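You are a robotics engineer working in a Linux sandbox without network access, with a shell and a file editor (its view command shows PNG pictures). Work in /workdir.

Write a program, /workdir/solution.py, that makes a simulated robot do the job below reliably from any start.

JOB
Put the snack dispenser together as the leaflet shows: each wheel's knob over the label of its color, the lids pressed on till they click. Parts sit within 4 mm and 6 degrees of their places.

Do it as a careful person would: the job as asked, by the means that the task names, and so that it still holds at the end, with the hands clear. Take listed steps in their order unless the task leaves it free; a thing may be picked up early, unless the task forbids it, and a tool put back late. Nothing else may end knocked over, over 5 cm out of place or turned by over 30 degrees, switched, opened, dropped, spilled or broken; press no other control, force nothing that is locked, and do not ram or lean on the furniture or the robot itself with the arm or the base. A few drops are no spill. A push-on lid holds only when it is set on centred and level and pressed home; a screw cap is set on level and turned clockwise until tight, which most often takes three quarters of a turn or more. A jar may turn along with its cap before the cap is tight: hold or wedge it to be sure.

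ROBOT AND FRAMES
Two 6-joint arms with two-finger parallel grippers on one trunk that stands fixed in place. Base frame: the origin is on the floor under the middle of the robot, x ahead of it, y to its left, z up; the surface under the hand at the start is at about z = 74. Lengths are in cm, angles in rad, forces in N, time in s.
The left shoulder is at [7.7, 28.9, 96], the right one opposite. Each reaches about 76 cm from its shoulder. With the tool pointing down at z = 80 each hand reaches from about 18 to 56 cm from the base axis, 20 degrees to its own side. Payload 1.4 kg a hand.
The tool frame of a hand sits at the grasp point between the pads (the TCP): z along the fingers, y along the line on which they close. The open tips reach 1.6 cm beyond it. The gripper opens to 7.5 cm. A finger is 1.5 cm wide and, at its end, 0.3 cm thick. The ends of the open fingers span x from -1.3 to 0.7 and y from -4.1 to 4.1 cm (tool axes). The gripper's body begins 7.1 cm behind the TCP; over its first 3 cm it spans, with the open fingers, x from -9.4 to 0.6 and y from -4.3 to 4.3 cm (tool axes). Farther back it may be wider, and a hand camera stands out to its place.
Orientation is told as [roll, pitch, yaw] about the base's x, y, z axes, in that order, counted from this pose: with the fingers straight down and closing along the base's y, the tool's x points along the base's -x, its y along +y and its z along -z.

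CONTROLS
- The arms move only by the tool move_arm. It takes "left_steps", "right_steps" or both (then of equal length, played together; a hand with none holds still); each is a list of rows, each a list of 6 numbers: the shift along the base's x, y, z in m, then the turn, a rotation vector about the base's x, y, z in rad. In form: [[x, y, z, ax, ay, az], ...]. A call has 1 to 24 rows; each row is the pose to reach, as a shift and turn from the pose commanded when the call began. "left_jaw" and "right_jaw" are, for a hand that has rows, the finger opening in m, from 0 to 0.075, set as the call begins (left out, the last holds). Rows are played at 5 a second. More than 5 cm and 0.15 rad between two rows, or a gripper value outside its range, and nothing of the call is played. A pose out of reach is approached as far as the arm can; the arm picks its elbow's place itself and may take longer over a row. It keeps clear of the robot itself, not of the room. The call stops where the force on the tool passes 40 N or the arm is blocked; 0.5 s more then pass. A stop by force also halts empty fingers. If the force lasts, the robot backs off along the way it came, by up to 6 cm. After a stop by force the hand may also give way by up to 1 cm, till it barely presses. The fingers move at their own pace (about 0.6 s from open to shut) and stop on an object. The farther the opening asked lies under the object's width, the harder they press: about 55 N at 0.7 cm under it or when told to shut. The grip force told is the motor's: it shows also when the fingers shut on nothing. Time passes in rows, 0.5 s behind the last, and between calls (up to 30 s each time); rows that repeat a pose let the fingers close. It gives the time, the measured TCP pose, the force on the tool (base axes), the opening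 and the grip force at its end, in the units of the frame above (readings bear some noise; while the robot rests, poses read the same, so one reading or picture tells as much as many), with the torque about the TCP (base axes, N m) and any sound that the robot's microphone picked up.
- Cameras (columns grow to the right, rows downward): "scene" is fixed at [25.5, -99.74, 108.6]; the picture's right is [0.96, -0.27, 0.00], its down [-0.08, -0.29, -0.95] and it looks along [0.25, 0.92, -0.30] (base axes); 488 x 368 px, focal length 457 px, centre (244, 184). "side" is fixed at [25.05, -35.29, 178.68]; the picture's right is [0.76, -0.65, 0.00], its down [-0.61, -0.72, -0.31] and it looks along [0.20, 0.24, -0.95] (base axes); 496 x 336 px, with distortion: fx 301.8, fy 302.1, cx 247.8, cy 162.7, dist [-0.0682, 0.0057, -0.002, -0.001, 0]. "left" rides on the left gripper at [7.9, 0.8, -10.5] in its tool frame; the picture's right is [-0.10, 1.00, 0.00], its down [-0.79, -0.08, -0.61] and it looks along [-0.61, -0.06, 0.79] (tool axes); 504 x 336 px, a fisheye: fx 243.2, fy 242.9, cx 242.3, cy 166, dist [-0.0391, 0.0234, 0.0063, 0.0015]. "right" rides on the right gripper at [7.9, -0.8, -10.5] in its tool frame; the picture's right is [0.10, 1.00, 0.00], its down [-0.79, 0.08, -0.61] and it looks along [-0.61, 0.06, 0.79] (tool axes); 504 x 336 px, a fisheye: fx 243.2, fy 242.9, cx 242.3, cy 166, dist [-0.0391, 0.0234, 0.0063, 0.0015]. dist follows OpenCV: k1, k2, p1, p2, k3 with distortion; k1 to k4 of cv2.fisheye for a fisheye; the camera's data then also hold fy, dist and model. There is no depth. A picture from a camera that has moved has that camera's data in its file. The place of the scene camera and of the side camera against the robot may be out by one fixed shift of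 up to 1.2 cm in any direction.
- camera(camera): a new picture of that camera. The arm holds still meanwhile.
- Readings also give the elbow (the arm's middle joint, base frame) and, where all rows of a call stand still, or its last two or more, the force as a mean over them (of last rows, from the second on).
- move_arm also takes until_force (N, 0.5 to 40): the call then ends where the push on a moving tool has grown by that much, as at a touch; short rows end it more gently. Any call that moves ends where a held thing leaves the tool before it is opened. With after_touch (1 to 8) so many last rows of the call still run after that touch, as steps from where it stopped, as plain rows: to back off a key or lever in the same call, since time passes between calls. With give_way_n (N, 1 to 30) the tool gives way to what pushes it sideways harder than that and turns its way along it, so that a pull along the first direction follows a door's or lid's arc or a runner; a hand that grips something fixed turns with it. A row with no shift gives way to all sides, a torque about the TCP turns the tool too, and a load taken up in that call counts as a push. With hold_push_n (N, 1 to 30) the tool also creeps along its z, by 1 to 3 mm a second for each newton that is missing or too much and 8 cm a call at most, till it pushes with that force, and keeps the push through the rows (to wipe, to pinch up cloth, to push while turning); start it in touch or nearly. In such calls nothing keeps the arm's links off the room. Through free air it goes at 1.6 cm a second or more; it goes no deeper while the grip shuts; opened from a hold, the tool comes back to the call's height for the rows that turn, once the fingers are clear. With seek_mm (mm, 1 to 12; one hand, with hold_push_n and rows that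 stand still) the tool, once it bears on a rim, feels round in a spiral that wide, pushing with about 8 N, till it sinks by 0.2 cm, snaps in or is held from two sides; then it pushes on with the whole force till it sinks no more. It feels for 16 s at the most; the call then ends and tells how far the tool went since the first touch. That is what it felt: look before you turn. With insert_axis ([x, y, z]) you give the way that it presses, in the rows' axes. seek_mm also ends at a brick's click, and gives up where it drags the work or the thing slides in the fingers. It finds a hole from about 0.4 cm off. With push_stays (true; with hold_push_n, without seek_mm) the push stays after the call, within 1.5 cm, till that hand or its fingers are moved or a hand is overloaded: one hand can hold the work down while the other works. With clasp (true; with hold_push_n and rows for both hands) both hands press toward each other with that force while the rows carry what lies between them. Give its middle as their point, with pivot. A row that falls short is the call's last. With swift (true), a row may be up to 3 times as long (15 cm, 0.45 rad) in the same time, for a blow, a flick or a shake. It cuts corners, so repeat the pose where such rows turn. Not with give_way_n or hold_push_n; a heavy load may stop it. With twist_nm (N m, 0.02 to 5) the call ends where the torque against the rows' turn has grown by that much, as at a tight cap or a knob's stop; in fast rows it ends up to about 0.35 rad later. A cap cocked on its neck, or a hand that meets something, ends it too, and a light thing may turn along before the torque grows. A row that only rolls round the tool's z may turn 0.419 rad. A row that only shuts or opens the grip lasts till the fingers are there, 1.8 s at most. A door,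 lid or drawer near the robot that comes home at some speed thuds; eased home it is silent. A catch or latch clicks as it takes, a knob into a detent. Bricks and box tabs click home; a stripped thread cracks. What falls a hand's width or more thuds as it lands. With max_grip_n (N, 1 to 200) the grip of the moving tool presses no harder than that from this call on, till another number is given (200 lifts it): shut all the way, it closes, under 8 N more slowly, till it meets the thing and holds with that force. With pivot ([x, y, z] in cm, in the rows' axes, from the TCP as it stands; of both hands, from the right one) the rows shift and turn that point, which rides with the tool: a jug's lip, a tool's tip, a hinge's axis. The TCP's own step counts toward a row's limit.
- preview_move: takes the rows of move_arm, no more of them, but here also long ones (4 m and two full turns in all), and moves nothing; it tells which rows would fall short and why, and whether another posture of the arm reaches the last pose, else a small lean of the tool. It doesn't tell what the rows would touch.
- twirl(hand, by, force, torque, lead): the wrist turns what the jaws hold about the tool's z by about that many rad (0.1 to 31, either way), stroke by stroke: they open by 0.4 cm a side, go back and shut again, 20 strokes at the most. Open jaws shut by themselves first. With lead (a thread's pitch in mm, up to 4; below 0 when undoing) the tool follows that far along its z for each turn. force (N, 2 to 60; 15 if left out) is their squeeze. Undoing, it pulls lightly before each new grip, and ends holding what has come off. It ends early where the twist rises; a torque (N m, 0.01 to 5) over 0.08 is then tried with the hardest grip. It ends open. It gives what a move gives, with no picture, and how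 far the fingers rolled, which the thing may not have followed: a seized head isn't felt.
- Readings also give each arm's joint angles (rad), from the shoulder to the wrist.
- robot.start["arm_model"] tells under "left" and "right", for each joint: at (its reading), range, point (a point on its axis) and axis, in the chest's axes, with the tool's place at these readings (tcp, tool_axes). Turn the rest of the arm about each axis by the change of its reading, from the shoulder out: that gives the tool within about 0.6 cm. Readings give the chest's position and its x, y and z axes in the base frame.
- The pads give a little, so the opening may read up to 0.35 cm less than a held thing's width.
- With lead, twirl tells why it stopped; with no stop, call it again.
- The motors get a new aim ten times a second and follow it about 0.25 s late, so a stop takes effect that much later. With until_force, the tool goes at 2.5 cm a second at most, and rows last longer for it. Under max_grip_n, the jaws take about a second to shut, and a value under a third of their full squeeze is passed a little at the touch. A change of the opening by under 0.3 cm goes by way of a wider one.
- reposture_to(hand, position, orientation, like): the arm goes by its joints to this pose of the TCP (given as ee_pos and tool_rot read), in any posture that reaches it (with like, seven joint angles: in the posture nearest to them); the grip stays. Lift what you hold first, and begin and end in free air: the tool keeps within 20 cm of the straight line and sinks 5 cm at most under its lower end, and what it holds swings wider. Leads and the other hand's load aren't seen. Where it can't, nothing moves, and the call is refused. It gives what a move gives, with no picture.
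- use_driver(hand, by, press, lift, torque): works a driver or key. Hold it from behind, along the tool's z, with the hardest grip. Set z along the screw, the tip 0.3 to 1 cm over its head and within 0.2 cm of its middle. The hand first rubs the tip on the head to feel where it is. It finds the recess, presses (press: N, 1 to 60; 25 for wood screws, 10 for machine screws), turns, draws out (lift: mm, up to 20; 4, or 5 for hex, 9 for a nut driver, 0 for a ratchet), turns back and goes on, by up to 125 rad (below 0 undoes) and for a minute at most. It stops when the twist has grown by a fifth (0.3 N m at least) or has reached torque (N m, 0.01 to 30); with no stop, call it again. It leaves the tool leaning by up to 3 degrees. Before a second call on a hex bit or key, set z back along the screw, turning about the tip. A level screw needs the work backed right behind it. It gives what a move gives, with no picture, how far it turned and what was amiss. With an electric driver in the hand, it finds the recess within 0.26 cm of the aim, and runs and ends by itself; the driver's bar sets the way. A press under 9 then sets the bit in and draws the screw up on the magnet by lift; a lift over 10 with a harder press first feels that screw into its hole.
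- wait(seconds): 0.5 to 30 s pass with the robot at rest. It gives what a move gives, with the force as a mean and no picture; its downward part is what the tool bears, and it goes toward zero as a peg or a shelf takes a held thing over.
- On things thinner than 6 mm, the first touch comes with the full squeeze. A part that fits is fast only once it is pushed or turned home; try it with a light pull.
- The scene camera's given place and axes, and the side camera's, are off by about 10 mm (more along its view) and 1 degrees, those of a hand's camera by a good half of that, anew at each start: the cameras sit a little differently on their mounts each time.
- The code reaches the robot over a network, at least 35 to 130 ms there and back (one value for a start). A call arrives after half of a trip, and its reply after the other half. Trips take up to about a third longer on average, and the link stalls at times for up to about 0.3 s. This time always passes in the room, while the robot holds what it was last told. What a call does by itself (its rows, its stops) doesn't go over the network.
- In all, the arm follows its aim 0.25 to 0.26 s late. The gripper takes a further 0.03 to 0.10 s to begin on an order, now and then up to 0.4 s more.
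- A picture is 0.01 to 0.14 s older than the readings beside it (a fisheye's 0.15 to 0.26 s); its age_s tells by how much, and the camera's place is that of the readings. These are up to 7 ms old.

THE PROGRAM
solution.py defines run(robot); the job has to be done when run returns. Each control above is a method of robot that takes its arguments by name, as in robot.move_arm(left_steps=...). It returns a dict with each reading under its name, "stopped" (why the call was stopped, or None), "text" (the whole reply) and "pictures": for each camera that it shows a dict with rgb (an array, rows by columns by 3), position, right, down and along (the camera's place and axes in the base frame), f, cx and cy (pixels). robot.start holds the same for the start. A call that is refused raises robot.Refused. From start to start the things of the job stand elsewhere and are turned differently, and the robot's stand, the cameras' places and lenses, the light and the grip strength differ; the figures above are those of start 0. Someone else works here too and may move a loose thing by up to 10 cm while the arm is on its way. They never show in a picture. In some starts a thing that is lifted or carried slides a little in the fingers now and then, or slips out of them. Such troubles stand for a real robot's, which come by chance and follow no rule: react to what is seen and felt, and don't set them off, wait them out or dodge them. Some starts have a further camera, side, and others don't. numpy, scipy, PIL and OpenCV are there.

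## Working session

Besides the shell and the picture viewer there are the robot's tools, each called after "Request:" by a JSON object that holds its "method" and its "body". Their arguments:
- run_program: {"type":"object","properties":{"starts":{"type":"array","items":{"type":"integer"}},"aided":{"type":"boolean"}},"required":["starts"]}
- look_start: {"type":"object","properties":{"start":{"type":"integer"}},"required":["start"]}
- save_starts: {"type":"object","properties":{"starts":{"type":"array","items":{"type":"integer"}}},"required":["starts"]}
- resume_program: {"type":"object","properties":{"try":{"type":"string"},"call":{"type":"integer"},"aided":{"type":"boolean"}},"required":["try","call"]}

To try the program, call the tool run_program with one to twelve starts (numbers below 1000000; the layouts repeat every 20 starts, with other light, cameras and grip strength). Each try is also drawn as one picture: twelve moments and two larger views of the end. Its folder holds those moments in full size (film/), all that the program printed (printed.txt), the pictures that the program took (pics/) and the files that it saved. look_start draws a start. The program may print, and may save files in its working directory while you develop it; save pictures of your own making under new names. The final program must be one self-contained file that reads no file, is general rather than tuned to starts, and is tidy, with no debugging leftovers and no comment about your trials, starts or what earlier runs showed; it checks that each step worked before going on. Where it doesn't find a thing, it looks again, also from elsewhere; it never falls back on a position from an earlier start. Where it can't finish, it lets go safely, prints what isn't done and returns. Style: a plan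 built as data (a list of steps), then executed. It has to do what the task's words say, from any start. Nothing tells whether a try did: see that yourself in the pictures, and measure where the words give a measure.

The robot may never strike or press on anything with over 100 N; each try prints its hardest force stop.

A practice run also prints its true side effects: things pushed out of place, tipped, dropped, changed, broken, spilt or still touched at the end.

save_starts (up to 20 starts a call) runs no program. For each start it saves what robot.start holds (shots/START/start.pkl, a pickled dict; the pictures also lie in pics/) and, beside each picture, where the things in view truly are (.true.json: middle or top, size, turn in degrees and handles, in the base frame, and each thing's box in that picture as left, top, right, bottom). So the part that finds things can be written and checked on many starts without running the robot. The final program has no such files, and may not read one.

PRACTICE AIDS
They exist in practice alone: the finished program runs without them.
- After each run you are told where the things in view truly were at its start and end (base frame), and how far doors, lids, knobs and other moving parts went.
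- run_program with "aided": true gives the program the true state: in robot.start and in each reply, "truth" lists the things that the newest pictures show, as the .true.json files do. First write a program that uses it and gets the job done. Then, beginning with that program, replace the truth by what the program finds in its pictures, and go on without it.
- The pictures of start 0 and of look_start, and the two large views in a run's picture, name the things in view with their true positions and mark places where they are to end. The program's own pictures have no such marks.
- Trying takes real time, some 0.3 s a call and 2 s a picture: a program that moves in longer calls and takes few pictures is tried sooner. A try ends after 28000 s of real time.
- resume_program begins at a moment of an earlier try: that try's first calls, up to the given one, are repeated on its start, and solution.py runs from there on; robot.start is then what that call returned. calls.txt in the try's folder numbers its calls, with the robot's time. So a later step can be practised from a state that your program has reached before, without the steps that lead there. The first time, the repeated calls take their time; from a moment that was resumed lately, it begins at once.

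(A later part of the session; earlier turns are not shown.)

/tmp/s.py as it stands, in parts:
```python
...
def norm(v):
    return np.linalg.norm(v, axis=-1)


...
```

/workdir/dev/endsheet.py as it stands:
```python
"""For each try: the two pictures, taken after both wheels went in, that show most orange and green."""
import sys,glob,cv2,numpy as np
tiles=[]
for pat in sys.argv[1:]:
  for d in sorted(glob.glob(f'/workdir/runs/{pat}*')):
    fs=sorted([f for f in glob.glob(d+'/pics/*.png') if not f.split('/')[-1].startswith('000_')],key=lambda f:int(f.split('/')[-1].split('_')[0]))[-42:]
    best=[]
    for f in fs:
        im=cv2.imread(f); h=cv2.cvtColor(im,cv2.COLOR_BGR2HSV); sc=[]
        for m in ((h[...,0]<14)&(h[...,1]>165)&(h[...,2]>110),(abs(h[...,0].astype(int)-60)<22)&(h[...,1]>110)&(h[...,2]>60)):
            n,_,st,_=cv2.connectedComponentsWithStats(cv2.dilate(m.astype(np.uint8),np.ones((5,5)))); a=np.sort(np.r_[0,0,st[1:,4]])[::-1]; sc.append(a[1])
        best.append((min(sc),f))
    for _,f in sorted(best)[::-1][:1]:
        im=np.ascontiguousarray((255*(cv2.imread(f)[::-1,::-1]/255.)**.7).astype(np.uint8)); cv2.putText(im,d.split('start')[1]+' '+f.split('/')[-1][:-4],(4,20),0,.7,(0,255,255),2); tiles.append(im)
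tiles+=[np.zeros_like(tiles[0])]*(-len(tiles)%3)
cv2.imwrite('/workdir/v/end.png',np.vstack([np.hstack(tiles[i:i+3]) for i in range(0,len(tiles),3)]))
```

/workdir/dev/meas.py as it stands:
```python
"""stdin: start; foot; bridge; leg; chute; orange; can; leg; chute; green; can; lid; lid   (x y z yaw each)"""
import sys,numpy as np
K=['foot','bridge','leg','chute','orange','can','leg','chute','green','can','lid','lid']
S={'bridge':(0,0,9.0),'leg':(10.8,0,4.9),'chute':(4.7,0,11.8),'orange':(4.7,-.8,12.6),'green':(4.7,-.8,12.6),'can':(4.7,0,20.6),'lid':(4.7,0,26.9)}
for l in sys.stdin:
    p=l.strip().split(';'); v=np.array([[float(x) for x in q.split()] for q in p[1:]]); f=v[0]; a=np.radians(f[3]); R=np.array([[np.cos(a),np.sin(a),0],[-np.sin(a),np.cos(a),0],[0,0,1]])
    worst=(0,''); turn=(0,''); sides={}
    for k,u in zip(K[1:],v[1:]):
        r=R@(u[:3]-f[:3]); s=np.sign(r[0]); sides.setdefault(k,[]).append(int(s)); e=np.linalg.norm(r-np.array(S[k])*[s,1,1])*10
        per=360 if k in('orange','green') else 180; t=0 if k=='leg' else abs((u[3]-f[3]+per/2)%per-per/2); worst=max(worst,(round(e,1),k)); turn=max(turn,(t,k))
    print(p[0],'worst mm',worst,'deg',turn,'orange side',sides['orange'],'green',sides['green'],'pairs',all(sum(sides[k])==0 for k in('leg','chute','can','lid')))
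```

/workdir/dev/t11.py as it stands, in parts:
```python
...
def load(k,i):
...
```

Request:
{"method": "run_program", "body": {"starts": [222,223,224,225,226,227]}}

```text
start 222: the program ran to its end; ended at 1075 s after 798 calls; force stops 0; side effects: none; picture: runs/031_start222/film.png
truly, at the start (base frame, cm): dispenser foot middle [52.8, -9.5, 75.9], turned -150.0 degrees; bridge board middle [29.1, -10.8, 74.8], turned -95.0 degrees; steel leg middle [46.5, -29.6, 79.6], turned -72.0 degrees; chute middle [44.4, 23.6, 78.4], turned 159.0 degrees; orange paddle wheel middle [36.4, 13.3, 75.6], turned -87.0 degrees; clear canister middle [60.3, 9.3, 79.6], turned 145.0 degrees; steel leg middle [48.7, -36.2, 79.6], turned -72.0 degrees; chute middle [71.0, 21.3, 78.4], turned 0.0 degrees; green paddle wheel middle [28.0, 13.9, 75.9], turned 15.0 degrees; clear canister middle [57.4, 32.2, 79.6], turned -104.0 degrees; canister lid middle [29.4, -30.1, 75.3], turned -11.0 degrees; canister lid middle [36.2, -54.6, 75.3], turned 105.0 degrees; packing block middle [47.6, -32.9, 75.3], turned -72.0 degrees
truly, at the end (base frame, cm): dispenser foot middle [41.5, 1.1, 75.9], turned -179.0 degrees; bridge board middle [41.5, 1.0, 84.9], turned 0.0 degrees; steel leg middle [52.3, 1.2, 80.8], turned -42.0 degrees; chute middle [46.2, 1.1, 87.7], turned 0.0 degrees; orange paddle wheel middle [46.2, 2.0, 88.5], turned -179.0 degrees; clear canister middle [46.2, 1.1, 96.5], turned -179.0 degrees; steel leg middle [30.7, 0.9, 80.8], turned 70.0 degrees; chute middle [36.8, 1.0, 87.7], turned -179.0 degrees; green paddle wheel middle [36.7, 1.9, 88.5], turned -179.0 degrees; clear canister middle [36.8, 1.1, 96.5], turned -179.0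 degrees; canister lid middle [46.2, 1.1, 102.8], turned 1.0 degrees; canister lid middle [36.8, 1.1, 102.8], turned -179.0 degrees; packing block middle [47.5, -32.9, 75.3], turned -72.0 degrees; candy chimney middle [32.5, 81.5, 76.0], turned -90.0 degrees
Trouble: the chute is not where it was
The dispenser is assembled.

start 223: the program ran to its end; ended at 828 s after 662 calls; force stops 0; side effects: none; picture: runs/031_start223/film.png
truly, at the start (base frame, cm): dispenser foot middle [53.8, 3.4, 75.9], turned -98.0 degrees; bridge board middle [28.4, -9.5, 74.8], turned -110.0 degrees; steel leg middle [47.9, -19.1, 79.6], turned -62.0 degrees; chute middle [43.1, 36.6, 78.4], turned 174.0 degrees; orange paddle wheel middle [39.5, 45.2, 75.6], turned 132.0 degrees; clear canister middle [51.0, 26.4, 79.6], turned 1.0 degrees; steel leg middle [51.2, -25.3, 79.6], turned -62.0 degrees; chute middle [23.7, 33.5, 78.4], turned 22.0 degrees; green paddle wheel middle [35.2, 19.0, 75.9], turned 176.0 degrees; clear canister middle [61.8, 39.5, 79.6], turned -18.0 degrees; canister lid middle [37.8, -40.8, 75.3], turned 74.0 degrees; canister lid middle [31.8, -29.0, 75.3], turned 176.0 degrees; packing block middle [49.5, -22.2, 75.3], turned -62.0 degrees
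truly, at the end (base frame, cm): dispenser foot middle [43.5, 1.5, 75.9], turned -78.0 degrees; bridge board middle [43.6, 1.5, 84.9], turned -78.0 degrees; steel leg middle [41.3, 12.1, 80.8], turned -38.0 degrees; chute middle [44.5, -3.1, 87.7], turned 102.0 degrees; orange paddle wheel middle [41.8, 6.0, 88.5], turned -79.0 degrees; clear canister middle [44.5, -3.1, 96.5], turned -77.0 degrees; steel leg middle [45.8, -9.1, 80.8], turned -46.0 degrees; chute middle [42.6, 6.1, 87.7], turned 101.0 degrees; green paddle wheel middle [43.7, -3.3, 88.5], turned -78.0 degrees; clear canister middle [42.6, 6.2, 96.5], turned -78.0 degrees; canister lid middle [42.6, 6.2, 102.8], turned 102.0 degrees; canister lid middle [44.5, -3.1, 102.8], turned 103.0 degrees; packing block middle [49.3, -22.2, 75.3], turned -62.0 degrees; blue tub middle [46.5, -79.0, 76.5], turned -90.0 degrees
The dispenser is assembled.

start 224: the program ran to its end; ended at 986 s after 740 calls; force stops 0; side effects: none; picture: runs/031_start224/film.png
truly, at the start (base frame, cm): dispenser foot middle [49.5, 5.0, 75.9], turned 180.0 degrees; bridge board middle [26.5, -4.4, 74.8], turned 78.0 degrees; steel leg middle [46.0, -6.4, 79.6], turned -91.0 degrees; chute middle [36.6, 17.6, 78.4], turned -115.0 degrees; orange paddle wheel middle [37.6, 43.5, 75.6], turned 0.0 degrees; clear canister middle [47.0, 23.2, 79.6], turned -46.0 degrees; steel leg middle [45.8, -13.4, 79.6], turned -91.0 degrees; chute middle [25.6, 22.1, 78.4], turned -85.0 degrees; green paddle wheel middle [59.4, 24.5, 75.9], turned 8.0 degrees; clear canister middle [58.7, 55.8, 79.6], turned 4.0 degrees; canister lid middle [40.1, -26.2, 75.3], turned 41.0 degrees; canister lid middle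 [27.9, -29.4, 75.3], turned -124.0 degrees; packing block middle [45.9, -9.9, 75.3], turned -91.0 degrees
truly, at the end (base frame, cm): dispenser foot middle [40.5, 4.8, 75.9], turned -178.0 degrees; bridge board middle [40.6, 4.8, 84.9], turned -178.0 degrees; steel leg middle [51.4, 5.2, 80.8], turned -53.0 degrees; chute middle [45.3, 5.0, 87.7], turned -178.0 degrees; orange paddle wheel middle [45.3, 5.6, 88.5], turned -178.0 degrees; clear canister middle [35.9, 4.7, 96.5], turned 2.0 degrees; steel leg middle [29.8, 4.5, 80.8], turned -13.0 degrees; chute middle [35.9, 4.7, 87.7], turned 2.0 degrees; green paddle wheel middle [35.9, 5.3, 88.5], turned -178.0 degrees; clear canister middle [45.2, 5.0, 96.5], turned -178.0 degrees; canister lid middle [45.2, 5.0, 102.8], turned 3.0 degrees; canister lid middle [35.9, 4.7, 102.8], turned 2.0 degrees; blue tub middle [46.5, -69.0, 76.5], turned -90.0 degrees
Trouble: the orange wheel is not where it was
The dispenser is assembled.

start 225: the program ran to its end; ended at 812 s after 624 calls; force stops 0; side effects: none; picture: runs/031_start225/film.png
truly, at the start (base frame, cm): dispenser foot middle [46.0, -1.0, 75.9], turned -87.0 degrees; bridge board middle [32.3, -5.9, 74.8], turned -93.0 degrees; steel leg middle [48.9, -20.6, 79.6], turned -61.0 degrees; chute middle [55.7, 25.6, 78.4], turned 147.0 degrees; orange paddle wheel middle [61.6, 15.1, 75.6], turned 139.0 degrees; clear canister middle [43.8, 29.7, 79.6], turned 112.0 degrees; steel leg middle [52.3, -26.7, 79.6], turned -61.0 degrees; chute middle [34.6, 38.8, 78.4], turned -166.0 degrees; green paddle wheel middle [31.5, 13.4, 75.9], turned 126.0 degrees; clear canister middle [66.9, 32.5, 79.6], turned 11.0 degrees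; canister lid middle [35.6, -26.1, 75.3], turned 43.0 degrees; canister lid middle [38.6, -42.7, 75.3], turned 23.0 degrees; packing block middle [50.6, -23.7, 75.3], turned -61.0 degrees
truly, at the end (base frame, cm): dispenser foot middle [46.0, -1.0, 75.9], turned -87.0 degrees; bridge board middle [46.0, -1.0, 84.9], turned -87.0 degrees; steel leg middle [45.5, 9.8, 80.8], turned -27.0 degrees; chute middle [45.8, 3.7, 87.7], turned 93.0 degrees; orange paddle wheel middle [45.0, 3.7, 88.5], turned -87.0 degrees; clear canister middle [46.3, -5.7, 96.5], turned 92.0 degrees; steel leg middle [46.6, -11.8, 80.8], turned -34.0 degrees; chute middle [46.3, -5.7, 87.7], turned 93.0 degrees; green paddle wheel middle [45.5, -5.7, 88.5], turned -87.0 degrees; clear canister middle [45.8, 3.6, 96.5], turned -87.0 degrees; canister lid middle [45.8, 3.6, 102.8], turned 93.0 degrees; canister lid middle [46.3, -5.7, 102.8], turned 91.0 degrees; packing block middle [50.5, -23.7, 75.3], turned -61.0 degrees
The dispenser is assembled.

start 226: the program ran to its end; ended at 1123 s after 837 calls; force stops 0; side effects: none; picture: runs/031_start226/film.png
truly, at the start (base frame, cm): dispenser foot middle [58.9, -8.6, 75.9], turned 155.0 degrees; bridge board middle [38.6, -7.2, 74.8], turned -91.0 degrees; steel leg middle [45.5, -27.3, 79.6], turned -97.0 degrees; chute middle [41.2, 34.5, 78.4], turned 50.0 degrees; orange paddle wheel middle [73.2, 29.0, 75.6], turned -169.0 degrees; clear canister middle [57.6, 29.8, 79.6], turned 59.0 degrees; steel leg middle [44.6, -34.3, 79.6], turned -97.0 degrees; chute middle [44.4, 24.2, 78.4], turned 52.0 degrees; green paddle wheel middle [49.8, 16.4, 75.9], turned 86.0 degrees; clear canister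 middle [69.5, 13.4, 79.6], turned -161.0 degrees; canister lid middle [56.6, -30.0, 75.3], turned -142.0 degrees; canister lid middle [54.9, -47.6, 75.3], turned -86.0 degrees; packing block middle [45.1, -30.8, 75.3], turned -97.0 degrees; candy chimney middle [42.5, 81.5, 76.0], turned -90.0 degrees
truly, at the end (base frame, cm): dispenser foot middle [40.6, -0.8, 75.9], turned -85.0 degrees; bridge board middle [40.6, -0.8, 84.9], turned -85.0 degrees; steel leg middle [41.5, -11.5, 80.8], turned -64.0 degrees; chute middle [41.0, -5.5, 87.7], turned 95.0 degrees; orange paddle wheel middle [39.3, 3.9, 88.5], turned -86.0 degrees; clear canister middle [40.9, -5.4, 96.5], turned -85.0 degrees; steel leg middle [39.6, 10.0, 80.8], turned -53.0 degrees; chute middle [40.2, 3.9, 87.7], turned 94.0 degrees; green paddle wheel middle [40.1, -5.5, 88.5], turned -85.0 degrees; clear canister middle [40.2, 3.9, 96.5], turned 94.0 degrees; canister lid middle [40.9, -5.4, 102.8], turned -85.0 degrees; canister lid middle [40.1, 3.9, 102.8], turned -86.0 degrees; packing block middle [45.0, -30.8, 75.3], turned -97.0 degrees; candy chimney middle [42.5, 81.5, 76.0], turned -90.0 degrees
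The dispenser is assembled.

start 227: the program ran to its end; ended at 918 s after 679 calls; force stops 0; side effects: none; picture: runs/031_start227/film.png
truly, at the start (base frame, cm): dispenser foot middle [53.1, -1.6, 75.9], turned -177.0 degrees; bridge board middle [30.5, -14.1, 74.8], turned -86.0 degrees; steel leg middle [42.2, -29.1, 79.6], turned -99.0 degrees; chute middle [28.8, 22.8, 78.4], turned 149.0 degrees; orange paddle wheel middle [53.5, 14.2, 75.6], turned -12.0 degrees; clear canister middle [61.6, 28.0, 79.6], turned 107.0 degrees; steel leg middle [41.1, -36.0, 79.6], turned -99.0 degrees; chute middle [48.8, 29.6, 78.4], turned 73.0 degrees; green paddle wheel middle [31.3, 35.8, 75.9], turned -119.0 degrees; clear canister middle [42.8, 15.3, 79.6], turned 66.0 degrees; canister lid middle [56.2, -18.2, 75.3], turned -77.0 degrees; canister lid middle [30.2, -38.8, 75.3], turned -157.0 degrees; packing block middle [41.7, -32.5, 75.3], turned -99.0 degrees; candy chimney middle [32.5, 81.5, 76.0], turned -90.0 degrees
truly, at the end (base frame, cm): dispenser foot middle [41.3, 1.1, 75.9], turned 172.0 degrees; bridge board middle [41.3, 1.1, 84.9], turned 172.0 degrees; steel leg middle [30.6, 2.5, 80.8], turned -6.0 degrees; chute middle [36.7, 1.7, 87.7], turned -8.0 degrees; orange paddle wheel middle [46.2, 1.1, 88.5], turned 172.0 degrees; clear canister middle [36.7, 1.6, 96.5], turned -7.0 degrees; steel leg middle [52.0, -0.4, 80.8], turned -68.0 degrees; chute middle [46.0, 0.4, 87.7], turned -8.0 degrees; green paddle wheel middle [36.7, 2.3, 88.5], turned 172.0 degrees; clear canister middle [46.0, 0.4, 96.5], turned 173.0 degrees; canister lid middle [46.0, 0.4, 102.8], turned -6.0 degrees; canister lid middle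 [36.7, 1.6, 102.8], turned -7.0 degrees; packing block middle [41.6, -32.5, 75.3], turned -98.0 degrees
The dispenser is assembled.
```

```bash
cd /workdir/dev; python3 meas.py <<'E'
222;41.5 1.1 75.9 -179;41.5 1.0 84.9 0;52.3 1.2 80.8 -42;46.2 1.1 87.7 0;46.2 2.0 88.5 -179;46.2 1.1 96.5 -179;30.7 0.9 80.8 70;36.8 1.0 87.7 -179;36.7 1.9 88.5 -179;36.8 1.1 96.5 -179;46.2 1.1 102.8 1;36.8 1.1 102.8 -179
223;43.5 1.5 75.9 -78;43.6 1.5 84.9 -78;41.3 12.1 80.8 -38;44.5 -3.1 87.7 102;41.8 6.0 88.5 -79;44.5 -3.1 96.5 -77;45.8 -9.1 80.8 -46;42.6 6.1 87.7 101;43.7 -3.3 88.5 -78;42.6 6.2 96.5 -78;42.6 6.2 102.8 102;44.5 -3.1 102.8 103
224;40.5 4.8 75.9 -178;40.6 4.8 84.9 -178;51.4 5.2 80.8 -53;45.3 5.0 87.7 -178;45.3 5.6 88.5 -178;35.9 4.7 96.5 2;29.8 4.5 80.8 -13;35.9 4.7 87.7 2;35.9 5.3 88.5 -178;45.2 5.0 96.5 -178;45.2 5.0 102.8 3;35.9 4.7 102.8 2
225;46.0 -1.0 75.9 -87;46.0 -1.0 84.9 -87;45.5 9.8 80.8 -27;45.8 3.7 87.7 93;45.0 3.7 88.5 -87;46.3 -5.7 96.5 92;46.6 -11.8 80.8 -34;46.3 -5.7 87.7 93;45.5 -5.7 88.5 -87;45.8 3.6 96.5 -87;45.8 3.6 102.8 93;46.3 -5.7 102.8 91
226;40.6 -0.8 75.9 -85;40.6 -0.8 84.9 -85;41.5 -11.5 80.8 -64;41.0 -5.5 87.7 95;39.3 3.9 88.5 -86;40.9 -5.4 96.5 -85;39.6 10.0 80.8 -53;40.2 3.9 87.7 94;40.1 -5.5 88.5 -85;40.2 3.9 96.5 94;40.9 -5.4 102.8 -85;40.1 3.9 102.8 -86
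227;41.3 1.1 75.9 172;41.3 1.1 84.9 172;30.6 2.5 80.8 -6;36.7 1.7 87.7 -8;46.2 1.1 88.5 172;36.7 1.6 96.5 -7;52.0 -0.4 80.8 -68;46.0 0.4 87.7 -8;36.7 2.3 88.5 172;46.0 0.4 96.5 173;46.0 0.4 102.8 -6;36.7 1.6 102.8 -7
E
python3 endsheet.py 031; for s in 222 223 224 225 226 227; do echo $s; grep -ci "snap\|click" /workdir/runs/031_start$s/calls.txt; grep -i "thud\|heard" /workdir/runs/031_start$s/calls.txt | cut -c1-160 | head -5; done; ls /workdir/runs/031_start222; head -5 /workdir/runs/031_start222/calls.txt
```

```text
222 worst mm (np.float64(1.2), 'green') deg (np.float64(1.0), 'chute') orange side [-1] green [1] pairs True
223 worst mm (np.float64(1.3), 'lid') deg (np.float64(1.0), 'orange') orange side [-1] green [1] pairs True
224 worst mm (np.float64(2.1), 'orange') deg (np.float64(1.0), 'lid') orange side [-1] green [1] pairs True
225 worst mm (np.float64(1.0), 'lid') deg (np.float64(2.0), 'lid') orange side [-1] green [1] pairs True
226 worst mm (np.float64(1.4), 'lid') deg (np.float64(1.0), 'orange') orange side [-1] green [1] pairs True
227 worst mm (np.float64(2.5), 'green') deg (np.float64(2.0), 'lid') orange side [-1] green [1] pairs True
222
0
223
0
224
0
225
0
226
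0
227
0
calls.txt
film
film.png
pics
printed.txt
solution.py
1 3.1 s move_arm
2 7.0 s move_arm
3 7.8 s move_arm
4 8.0 s camera
5 12.4 s move_arm
```

View /workdir/v/end.png

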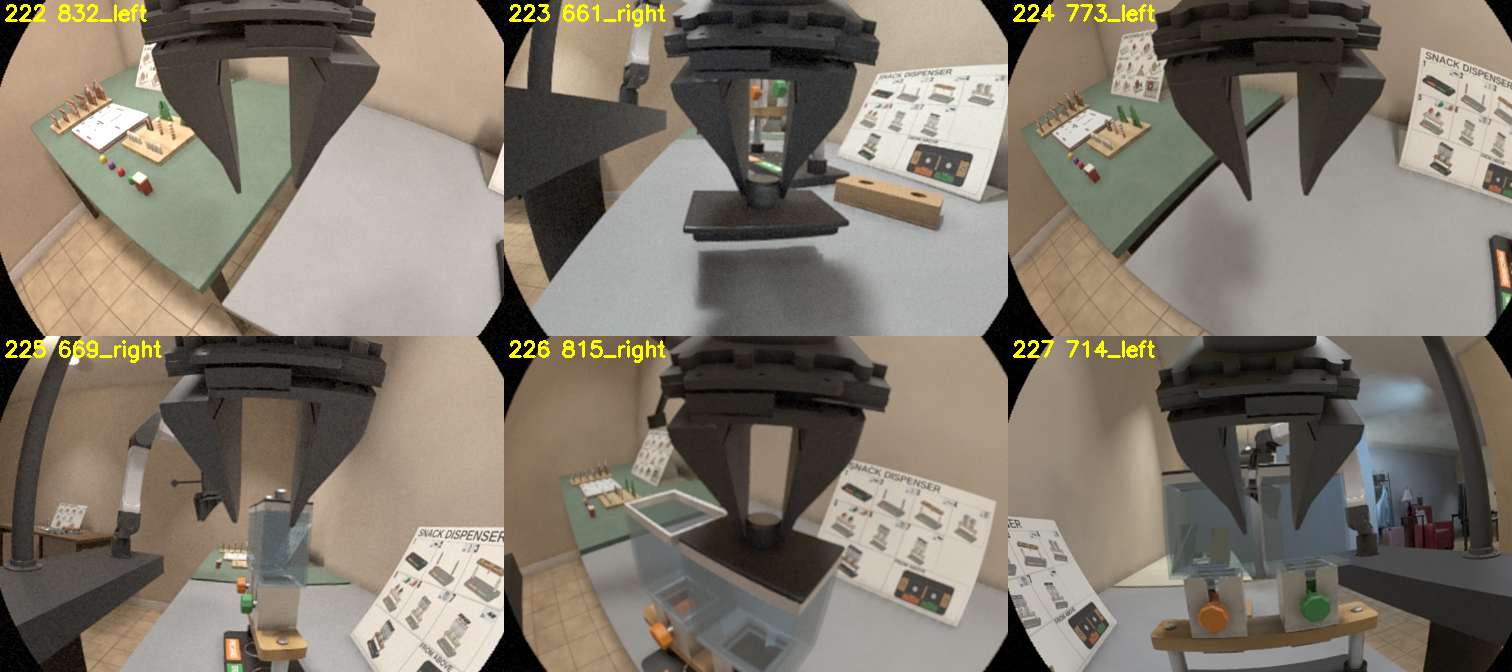

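```bash
cd /workdir; ls runs/031_start222/film; python3 -c "
from PIL import Image
print(Image.open('runs/031_start222/film.png').size)"; cat dev/endsheet.py; ls runs/031_start222/pics | wc -l
```

```text
00_0s.png
01_45s.png
02_102s.png
03_149s.png
04_190s.png
05_278s.png
06_343s.png
07_476s.png
08_589s.png
09_811s.png
10_950s.png
11_1075s.png
(1280, 1000)
"""For each try: the two pictures, taken after both wheels went in, that show most orange and green."""
import sys,glob,cv2,numpy as np
tiles=[]
for pat in sys.argv[1:]:
  for d in sorted(glob.glob(f'/workdir/runs/{pat}*')):
    fs=sorted([f for f in glob.glob(d+'/pics/*.png') if not f.split('/')[-1].startswith('000_')],key=lambda f:int(f.split('/')[-1].split('_')[0]))[-42:]
    best=[]
    for f in fs:
        im=cv2.imread(f); h=cv2.cvtColor(im,cv2.COLOR_BGR2HSV); sc=[]
        for m in ((h[...,0]<14)&(h[...,1]>165)&(h[...,2]>110),(abs(h[...,0].astype(int)-60)<22)&(h[...,1]>110)&(h[...,2]>60)):
            n,_,st,_=cv2.connectedComponentsWithStats(cv2.dilate(m.astype(np.uint8),np.ones((5,5)))); a=np.sort(np.r_[0,0,st[1:,4]])[::-1]; sc.append(a[1])
        best.append((min(sc),f))
    for _,f in sorted(best)[::-1][:1]:
        im=np.ascontiguousarray((255*(cv2.imread(f)[::-1,::-1]/255.)**.7).astype(np.uint8)); cv2.putText(im,d.split('start')[1]+' '+f.split('/')[-1][:-4],(4,20),0,.7,(0,255,255),2); tiles.append(im)
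tiles+=[np.zeros_like(tiles[0])]*(-len(tiles)%3)
cv2.imwrite('/workdir/v/end.png',np.vstack([np.hstack(tiles[i:i+3]) for i in range(0,len(tiles),3)]))
400
```

View /workdir/runs/031_start222/film.png

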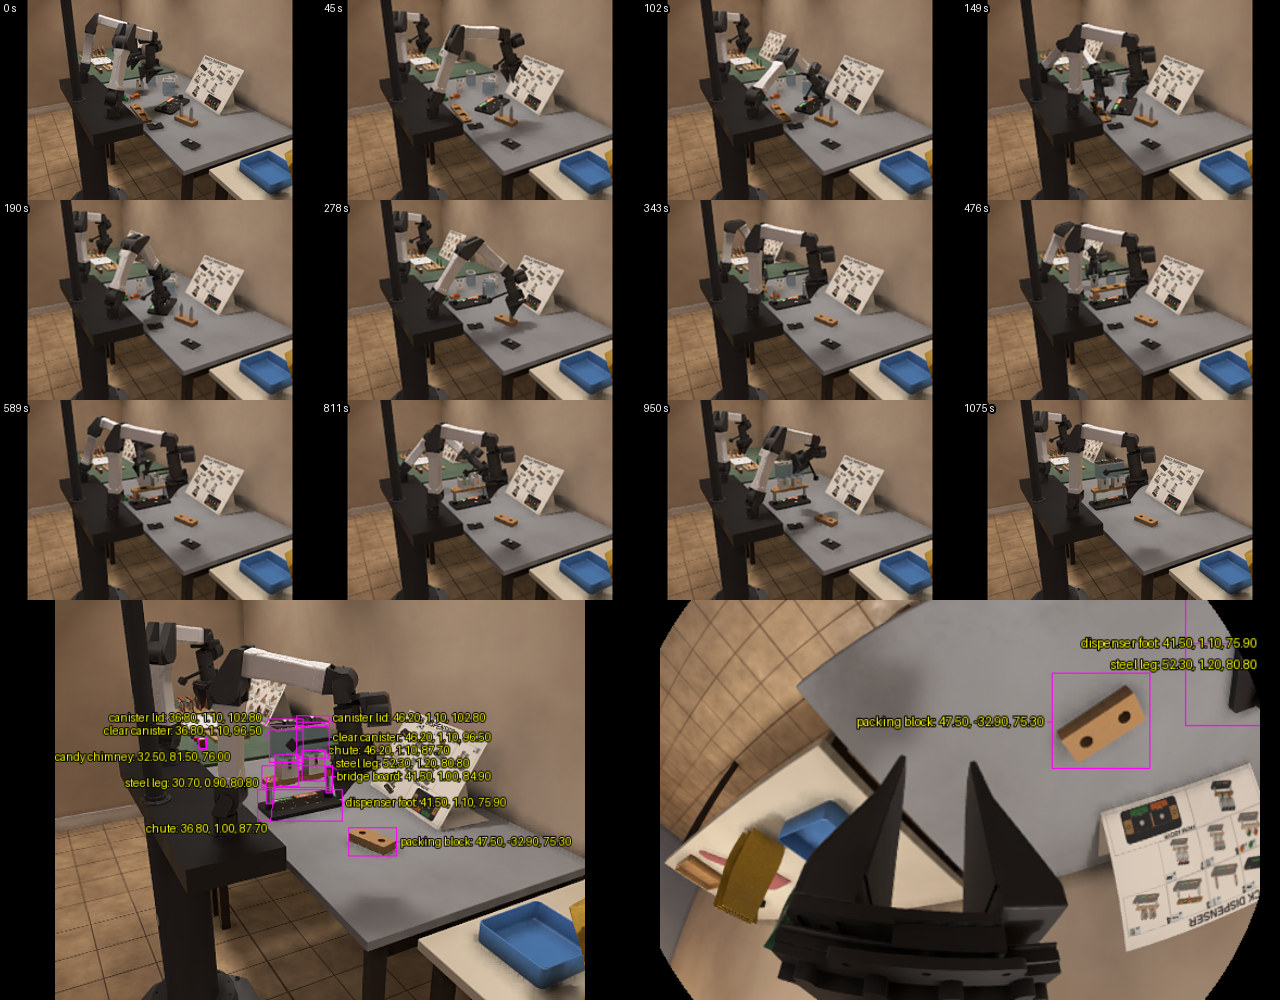

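```bash
cd /workdir; cat > dev/endsheet2.py <<'E'
"""For each try: late pictures in which both knobs and both labels lie in view (by the true end pose of the foot)."""
import sys,glob,cv2,json,numpy as np
tiles=[]
for line in sys.stdin:
    d,x,y,yaw=line.split(); x,y,yaw=float(x),float(y),np.radians(float(yaw))
    d=glob.glob(f'/workdir/runs/{d}')[0]
    R=np.array([[np.cos(yaw),-np.sin(yaw),0],[np.sin(yaw),np.cos(yaw),0],[0,0,1]])
    P=np.array([[s*4.7,-5.5,z] for s in(-1,1) for z in(1.5,14.5)])@R.T+[x,y,74]
    fs=sorted([f for f in glob.glob(d+'/pics/*.png') if not f.split('/')[-1].startswith('000_')],key=lambda f:int(f.split('/')[-1].split('_')[0]))[-75:]
    best=[]
    for f in fs:
        c=json.load(open(f[:-4]+'.json')); c=c.get('camera',c) if 'position' not in c else c
        v=P-np.array(c['position']); u=np.c_[v@c['right'],v@c['down'],v@c['along']]
        th=np.arctan2(np.hypot(u[:,0],u[:,1]),u[:,2]); px=u[:,:2]/np.hypot(u[:,0],u[:,1])[:,None]*th[:,None]*243+[242,166]
        if (px<15).any() or (px>[490,322]).any(): continue
        front=-(v.mean(0)/np.linalg.norm(v.mean(0)))@R[:,1]*-1
        im=cv2.imread(f); h=cv2.cvtColor(im,cv2.COLOR_BGR2HSV)
        sat=[(h[max(0,int(b)-16):int(b)+16,max(0,int(a)-16):int(a)+16,1]>120).mean() for a,b in px]
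        best.append((min(sat)+.3*np.mean(sat)+.2*front,f,px))
    _,f,px=max(best,key=lambda b:b[0])
    im=np.ascontiguousarray((255*(cv2.imread(f)[::-1,::-1]/255.)**.7).astype(np.uint8)); cv2.putText(im,d.split('start')[1]+' '+f.split('/')[-1][:-4],(4,20),0,.7,(0,255,255),2); tiles.append(im)
tiles+=[np.zeros_like(tiles[0])]*(-len(tiles)%3)
cv2.imwrite('/workdir/v/end.png',np.vstack([np.hstack(tiles[i:i+3]) for i in range(0,len(tiles),3)]))
E
python3 dev/endsheet2.py <<'E'
031_start222 41.5 1.1 -179
031_start223 43.5 1.5 -78
031_start224 40.5 4.8 -178
031_start225 46.0 -1.0 -87
031_start226 40.6 -0.8 -85
031_start227 41.3 1.1 172
E
```

```text
(no output)
```

View /workdir/v/end.png

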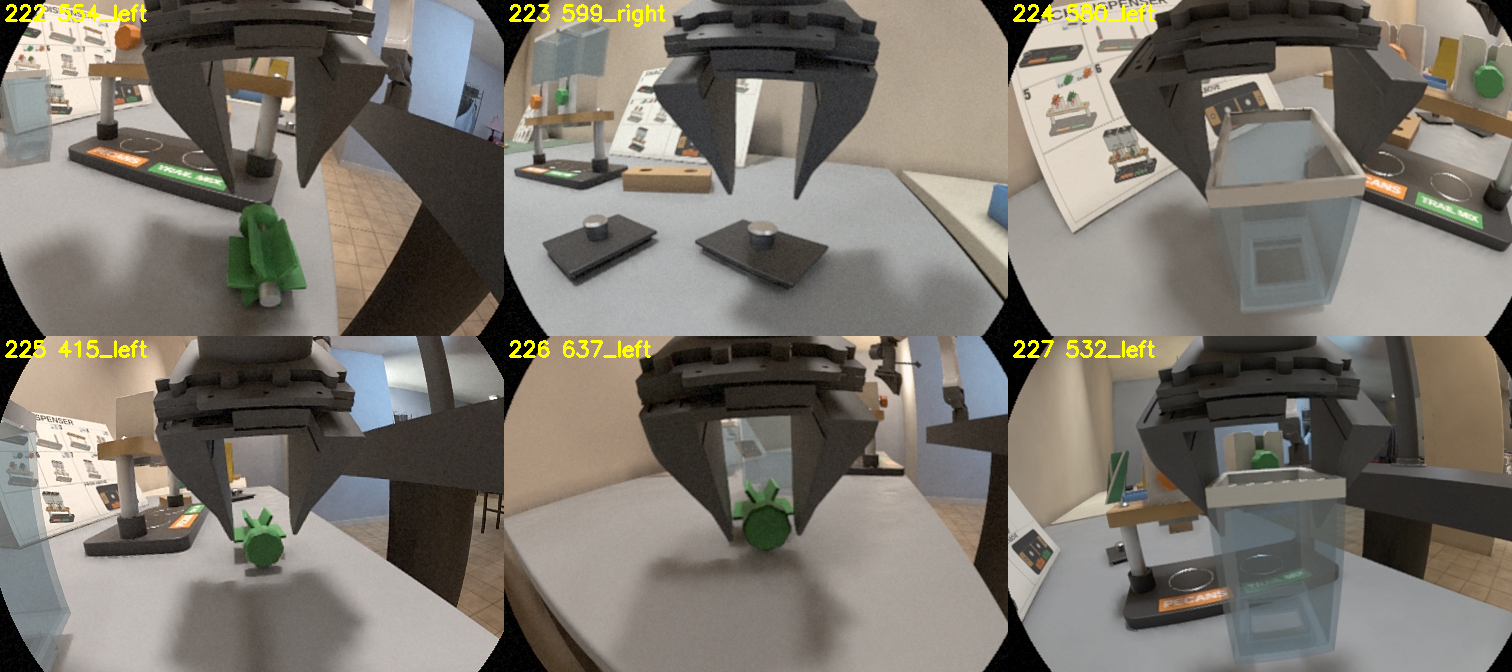

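Request:
{"method": "run_program", "body": {"starts": [228,229,230,231,232,233]}}

```text
start 228: the program ran to its end; ended at 1206 s after 905 calls; force stops 0; side effects: none; picture: runs/032_start228/film.png
truly, at the start (base frame, cm): dispenser foot middle [55.7, 3.2, 75.9], turned -165.0 degrees; bridge board middle [33.1, -11.9, 74.8], turned 95.0 degrees; steel leg middle [47.1, -20.2, 79.6], turned -118.0 degrees; chute middle [32.2, 36.6, 78.4], turned 0.0 degrees; orange paddle wheel middle [70.0, 32.2, 75.6], turned 92.0 degrees; clear canister middle [66.5, 22.7, 79.6], turned 155.0 degrees; steel leg middle [43.8, -26.4, 79.6], turned -118.0 degrees; chute middle [50.8, 23.9, 78.4], turned 118.0 degrees; green paddle wheel middle [41.5, 17.7, 75.9], turned 79.0 degrees; clear canister middle [43.8, 37.1, 79.6], turned -7.0 degrees; canister lid middle [60.2, -27.7, 75.3], turned -24.0 degrees; canister lid middle [51.9, -44.2, 75.3], turned 71.0 degrees; packing block middle [45.5, -23.3, 75.3], turned -118.0 degrees
truly, at the end (base frame, cm): dispenser foot middle [44.6, -1.2, 75.9], turned -173.0 degrees; bridge board middle [44.6, -1.2, 84.9], turned -173.0 degrees; steel leg middle [33.9, -2.6, 80.8], turned -38.0 degrees; chute middle [39.9, -1.8, 87.7], turned -173.0 degrees; orange paddle wheel middle [49.2, 0.5, 88.5], turned -173.0 degrees; clear canister middle [39.9, -1.7, 96.5], turned -173.0 degrees; steel leg middle [55.3, 0.2, 80.8], turned -127.0 degrees; chute middle [49.3, -0.5, 87.7], turned 7.0 degrees; green paddle wheel middle [39.8, -1.0, 88.5], turned -173.0 degrees; clear canister middle [49.3, -0.5, 96.5], turned 6.0 degrees; canister lid middle [39.9, -1.7, 102.8], turned 8.0 degrees; canister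 lid middle [49.3, -0.5, 102.8], turned -174.0 degrees; packing block middle [45.4, -23.3, 75.3], turned -118.0 degrees
Trouble: the bridge is no longer in the hand
Trouble: the bridge is no longer in the hand
Trouble: the hand missed the green wheel
The dispenser is assembled.

start 229: the program ran to its end; ended at 1431 s after 965 calls; force stops 0; side effects: none; picture: runs/032_start229/film.png
truly, at the start (base frame, cm): dispenser foot middle [52.0, 8.5, 75.9], turned -91.0 degrees; bridge board middle [36.5, 2.7, 74.8], turned 70.0 degrees; steel leg middle [54.1, -10.7, 79.6], turned -63.0 degrees; chute middle [52.0, 28.6, 78.4], turned -154.0 degrees; orange paddle wheel middle [50.9, 39.9, 75.6], turned 172.0 degrees; clear canister middle [67.1, 13.8, 79.6], turned 128.0 degrees; steel leg middle [57.3, -16.9, 79.6], turned -63.0 degrees; chute middle [46.6, 49.9, 78.4], turned -175.0 degrees; green paddle wheel middle [41.0, 38.8, 75.9], turned -177.0 degrees; clear canister middle [66.2, 31.1, 79.6], turned 88.0 degrees; canister lid middle [38.6, -19.9, 75.3], turned -69.0 degrees; canister lid middle [39.7, -32.5, 75.3], turned 114.0 degrees; packing block middle [55.7, -13.8, 75.3], turned -63.0 degrees
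truly, at the end (base frame, cm): dispenser foot middle [39.7, 3.0, 75.9], turned -70.0 degrees; bridge board middle [39.7, 3.0, 84.9], turned 110.0 degrees; steel leg middle [36.1, 13.1, 80.8], turned -22.0 degrees; chute middle [41.3, -1.4, 87.7], turned -70.0 degrees; orange paddle wheel middle [37.2, 7.2, 88.5], turned -71.0 degrees; clear canister middle [41.3, -1.4, 96.5], turned 110.0 degrees; steel leg middle [43.4, -7.2, 80.8], turned -34.0 degrees; chute middle [38.1, 7.4, 87.7], turned 109.0 degrees; green paddle wheel middle [40.4, -1.7, 88.5], turned -71.0 degrees; clear canister middle [38.1, 7.5, 96.5], turned 109.0 degrees; canister lid middle [38.1, 7.5, 102.8], turned -71.0 degrees; canister lid middle [41.3, -1.4, 102.8], turned 110.0 degrees
Trouble: not in place: orange wheel
Trouble: not found: orange wheel
Trouble: not found: orange wheel
Not done: check the dispenser
Parts not seen in their places: orange wheel

start 230: the program ran to its end; ended at 967 s after 699 calls; force stops 0; side effects: none; picture: runs/032_start230/film.png
truly, at the start (base frame, cm): dispenser foot middle [49.9, 0.7, 75.9], turned -164.0 degrees; bridge board middle [29.7, 4.8, 74.8], turned -95.0 degrees; steel leg middle [45.1, -18.9, 79.6], turned -78.0 degrees; chute middle [45.7, 22.2, 78.4], turned -119.0 degrees; orange paddle wheel middle [26.7, 24.1, 75.6], turned -64.0 degrees; clear canister middle [56.5, 17.7, 79.6], turned 114.0 degrees; steel leg middle [46.6, -25.7, 79.6], turned -78.0 degrees; chute middle [33.6, 42.0, 78.4], turned 13.0 degrees; green paddle wheel middle [37.6, 29.1, 75.9], turned -4.0 degrees; clear canister middle [57.9, 35.7, 79.6], turned 54.0 degrees; canister lid middle [33.2, -26.1, 75.3], turned 16.0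 degrees; canister lid middle [45.1, -44.1, 75.3], turned -153.0 degrees; packing block middle [45.9, -22.3, 75.3], turned -78.0 degrees
truly, at the end (base frame, cm): dispenser foot middle [41.3, -2.0, 75.9], turned 175.0 degrees; bridge board middle [41.3, -2.0, 84.9], turned -5.0 degrees; steel leg middle [52.1, -3.0, 80.8], turned -49.0 degrees; chute middle [46.0, -2.4, 87.7], turned 175.0 degrees; orange paddle wheel middle [46.1, -1.4, 88.5], turned 175.0 degrees; clear canister middle [36.6, -1.6, 96.5], turned 175.0 degrees; steel leg middle [30.5, -1.1, 80.8], turned 41.0 degrees; chute middle [36.6, -1.6, 87.7], turned 175.0 degrees; green paddle wheel middle [36.6, -1.0, 88.5], turned 175.0 degrees; clear canister middle [46.0, -2.4, 96.5], turned -4.0 degrees; canister lid middle [46.0, -2.4, 102.8], turned -4.0 degrees; canister lid middle [36.6, -1.6, 102.8], turned -5.0 degrees; packing block middle [45.8, -22.3, 75.3], turned -79.0 degrees
Trouble: the foot is not where it was
The dispenser is assembled.

start 231: the program ran to its end; ended at 961 s after 754 calls; force stops 0; side effects: none; picture: runs/032_start231/film.png
truly, at the start (base frame, cm): dispenser foot middle [50.0, -12.2, 75.9], turned -1.0 degrees; bridge board middle [31.8, -3.8, 74.8], turned -91.0 degrees; steel leg middle [54.9, -29.3, 79.6], turned -78.0 degrees; chute middle [59.5, 0.3, 78.4], turned -147.0 degrees; orange paddle wheel middle [51.6, 28.4, 75.6], turned -176.0 degrees; clear canister middle [61.6, 10.9, 79.6], turned -86.0 degrees; steel leg middle [56.4, -36.2, 79.6], turned -78.0 degrees; chute middle [67.0, 30.5, 78.4], turned 72.0 degrees; green paddle wheel middle [43.0, 16.1, 75.9], turned -85.0 degrees; clear canister middle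 [35.3, 33.0, 79.6], turned -96.0 degrees; canister lid middle [39.3, -30.2, 75.3], turned 162.0 degrees; canister lid middle [33.5, -44.0, 75.3], turned -170.0 degrees; packing block middle [55.6, -32.7, 75.3], turned -78.0 degrees; candy chimney middle [32.5, 81.5, 76.0], turned -90.0 degrees
truly, at the end (base frame, cm): dispenser foot middle [40.7, -2.7, 75.9], turned -31.0 degrees; bridge board middle [40.7, -2.7, 84.9], turned 149.0 degrees; steel leg middle [50.0, -8.3, 80.8], turned -41.0 degrees; chute middle [44.7, -5.1, 87.7], turned -30.0 degrees; orange paddle wheel middle [36.3, -1.0, 88.5], turned -31.0 degrees; clear canister middle [36.7, -0.2, 96.5], turned -31.0 degrees; steel leg middle [31.4, 2.9, 80.8], turned 17.0 degrees; chute middle [36.6, -0.3, 87.7], turned -31.0 degrees; green paddle wheel middle [44.4, -5.7, 88.5], turned -30.0 degrees; clear canister middle [44.8, -5.2, 96.5], turned 151.0 degrees; canister lid middle [44.7, -5.2, 102.8], turned 151.0 degrees; canister lid middle [36.7, -0.2, 102.8], turned -31.0 degrees; packing block middle [55.5, -32.7, 75.3], turned -77.0 degrees
Trouble: the bridge is not where it was
The dispenser is assembled.

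start 232: the program ran to its end; ended at 981 s after 738 calls; force stops 0; side effects: none; picture: runs/032_start232/film.png
truly, at the start (base frame, cm): dispenser foot middle [47.3, -3.2, 75.9], turned -85.0 degrees; bridge board middle [31.9, -0.4, 74.8], turned -103.0 degrees; steel leg middle [52.5, -22.7, 79.6], turned -72.0 degrees; chute middle [30.8, 21.4, 78.4], turned -160.0 degrees; orange paddle wheel middle [63.8, 20.8, 75.6], turned 27.0 degrees; clear canister middle [45.5, 29.6, 79.6], turned -92.0 degrees; steel leg middle [54.6, -29.4, 79.6], turned -72.0 degrees; chute middle [40.9, 43.6, 78.4], turned 84.0 degrees; green paddle wheel middle [62.0, -5.1, 75.9], turned -89.0 degrees; clear canister middle [63.1, 33.9, 79.6], turned -37.0 degrees; canister lid middle [40.0, -21.8, 75.3], turned -2.0 degrees; canister lid middle [35.4, -36.1, 75.3], turned -170.0 degrees; packing block middle [53.6, -26.0, 75.3], turned -72.0 degrees; candy chimney middle [32.5, 86.5, 76.0], turned -90.0 degrees
truly, at the end (base frame, cm): dispenser foot middle [39.0, 0.6, 75.9], turned -74.0 degrees; bridge board middle [39.1, 0.5, 84.9], turned -73.0 degrees; steel leg middle [36.0, 10.9, 80.8], turned -29.0 degrees; chute middle [37.7, 5.1, 87.7], turned -73.0 degrees; orange paddle wheel middle [36.7, 4.7, 88.5], turned -73.0 degrees; clear canister middle [37.7, 5.1, 96.5], turned 108.0 degrees; steel leg middle [42.1, -9.8, 80.8], turned -40.0 degrees; chute middle [40.4, -4.0, 87.7], turned 106.0 degrees; green paddle wheel middle [39.8, -4.1, 88.5], turned -74.0 degrees; clear canister middle [40.5, -3.9, 96.5], turned -74.0 degrees; canister lid middle [40.5, -3.9, 102.8], turned -74.0 degrees; canister lid middle [37.7, 5.1, 102.8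], turned -71.0 degrees; packing block middle [53.5, -26.0, 75.3], turned -73.0 degrees
The dispenser is assembled.

start 233: the program ran to its end; ended at 922 s after 736 calls; force stops 0; side effects: none; picture: runs/032_start233/film.png
truly, at the start (base frame, cm): dispenser foot middle [52.6, -6.8, 75.9], turned -5.0 degrees; bridge board middle [29.8, -3.6, 74.8], turned -95.0 degrees; steel leg middle [46.8, -22.4, 79.6], turned -100.0 degrees; chute middle [42.7, 40.9, 78.4], turned -141.0 degrees; orange paddle wheel middle [31.9, 35.3, 75.6], turned 144.0 degrees; clear canister middle [48.3, 8.4, 79.6], turned -59.0 degrees; steel leg middle [45.5, -29.3, 79.6], turned -100.0 degrees; chute middle [61.4, 31.5, 78.4], turned 96.0 degrees; green paddle wheel middle [36.5, 21.5, 75.9], turned 150.0 degrees; clear canister middle [61.1, 17.1, 79.6], turned -129.0 degrees; canister lid middle [36.7, -31.4, 75.3], turned -81.0 degrees; canister lid middle [34.7, -42.8, 75.3], turned 34.0 degrees; packing block middle [46.1, -25.9, 75.3], turned -100.0 degrees
truly, at the end (base frame, cm): dispenser foot middle [42.6, 0.2, 75.9], turned -83.0 degrees; bridge board middle [42.6, 0.2, 84.9], turned -83.0 degrees; steel leg middle [43.9, -10.5, 80.8], turned -81.0 degrees; chute middle [43.2, -4.5, 87.7], turned -83.0 degrees; orange paddle wheel middle [41.5, 4.7, 88.5], turned -83.0 degrees; clear canister middle [43.3, -4.4, 96.5], turned -83.0 degrees; steel leg middle [41.3, 10.9, 80.8], turned -48.0 degrees; chute middle [42.1, 4.8, 87.7], turned 97.0 degrees; green paddle wheel middle [42.6, -4.6, 88.5], turned -83.0 degrees; clear canister middle [42.1, 4.9, 96.5], turned 97.0 degrees; canister lid middle [42.1, 4.9, 102.8], turned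 -83.0 degrees; canister lid middle [43.3, -4.4, 102.8], turned 97.0 degrees; packing block middle [46.0, -25.8, 75.3], turned -101.0 degrees
The dispenser is assembled.
```

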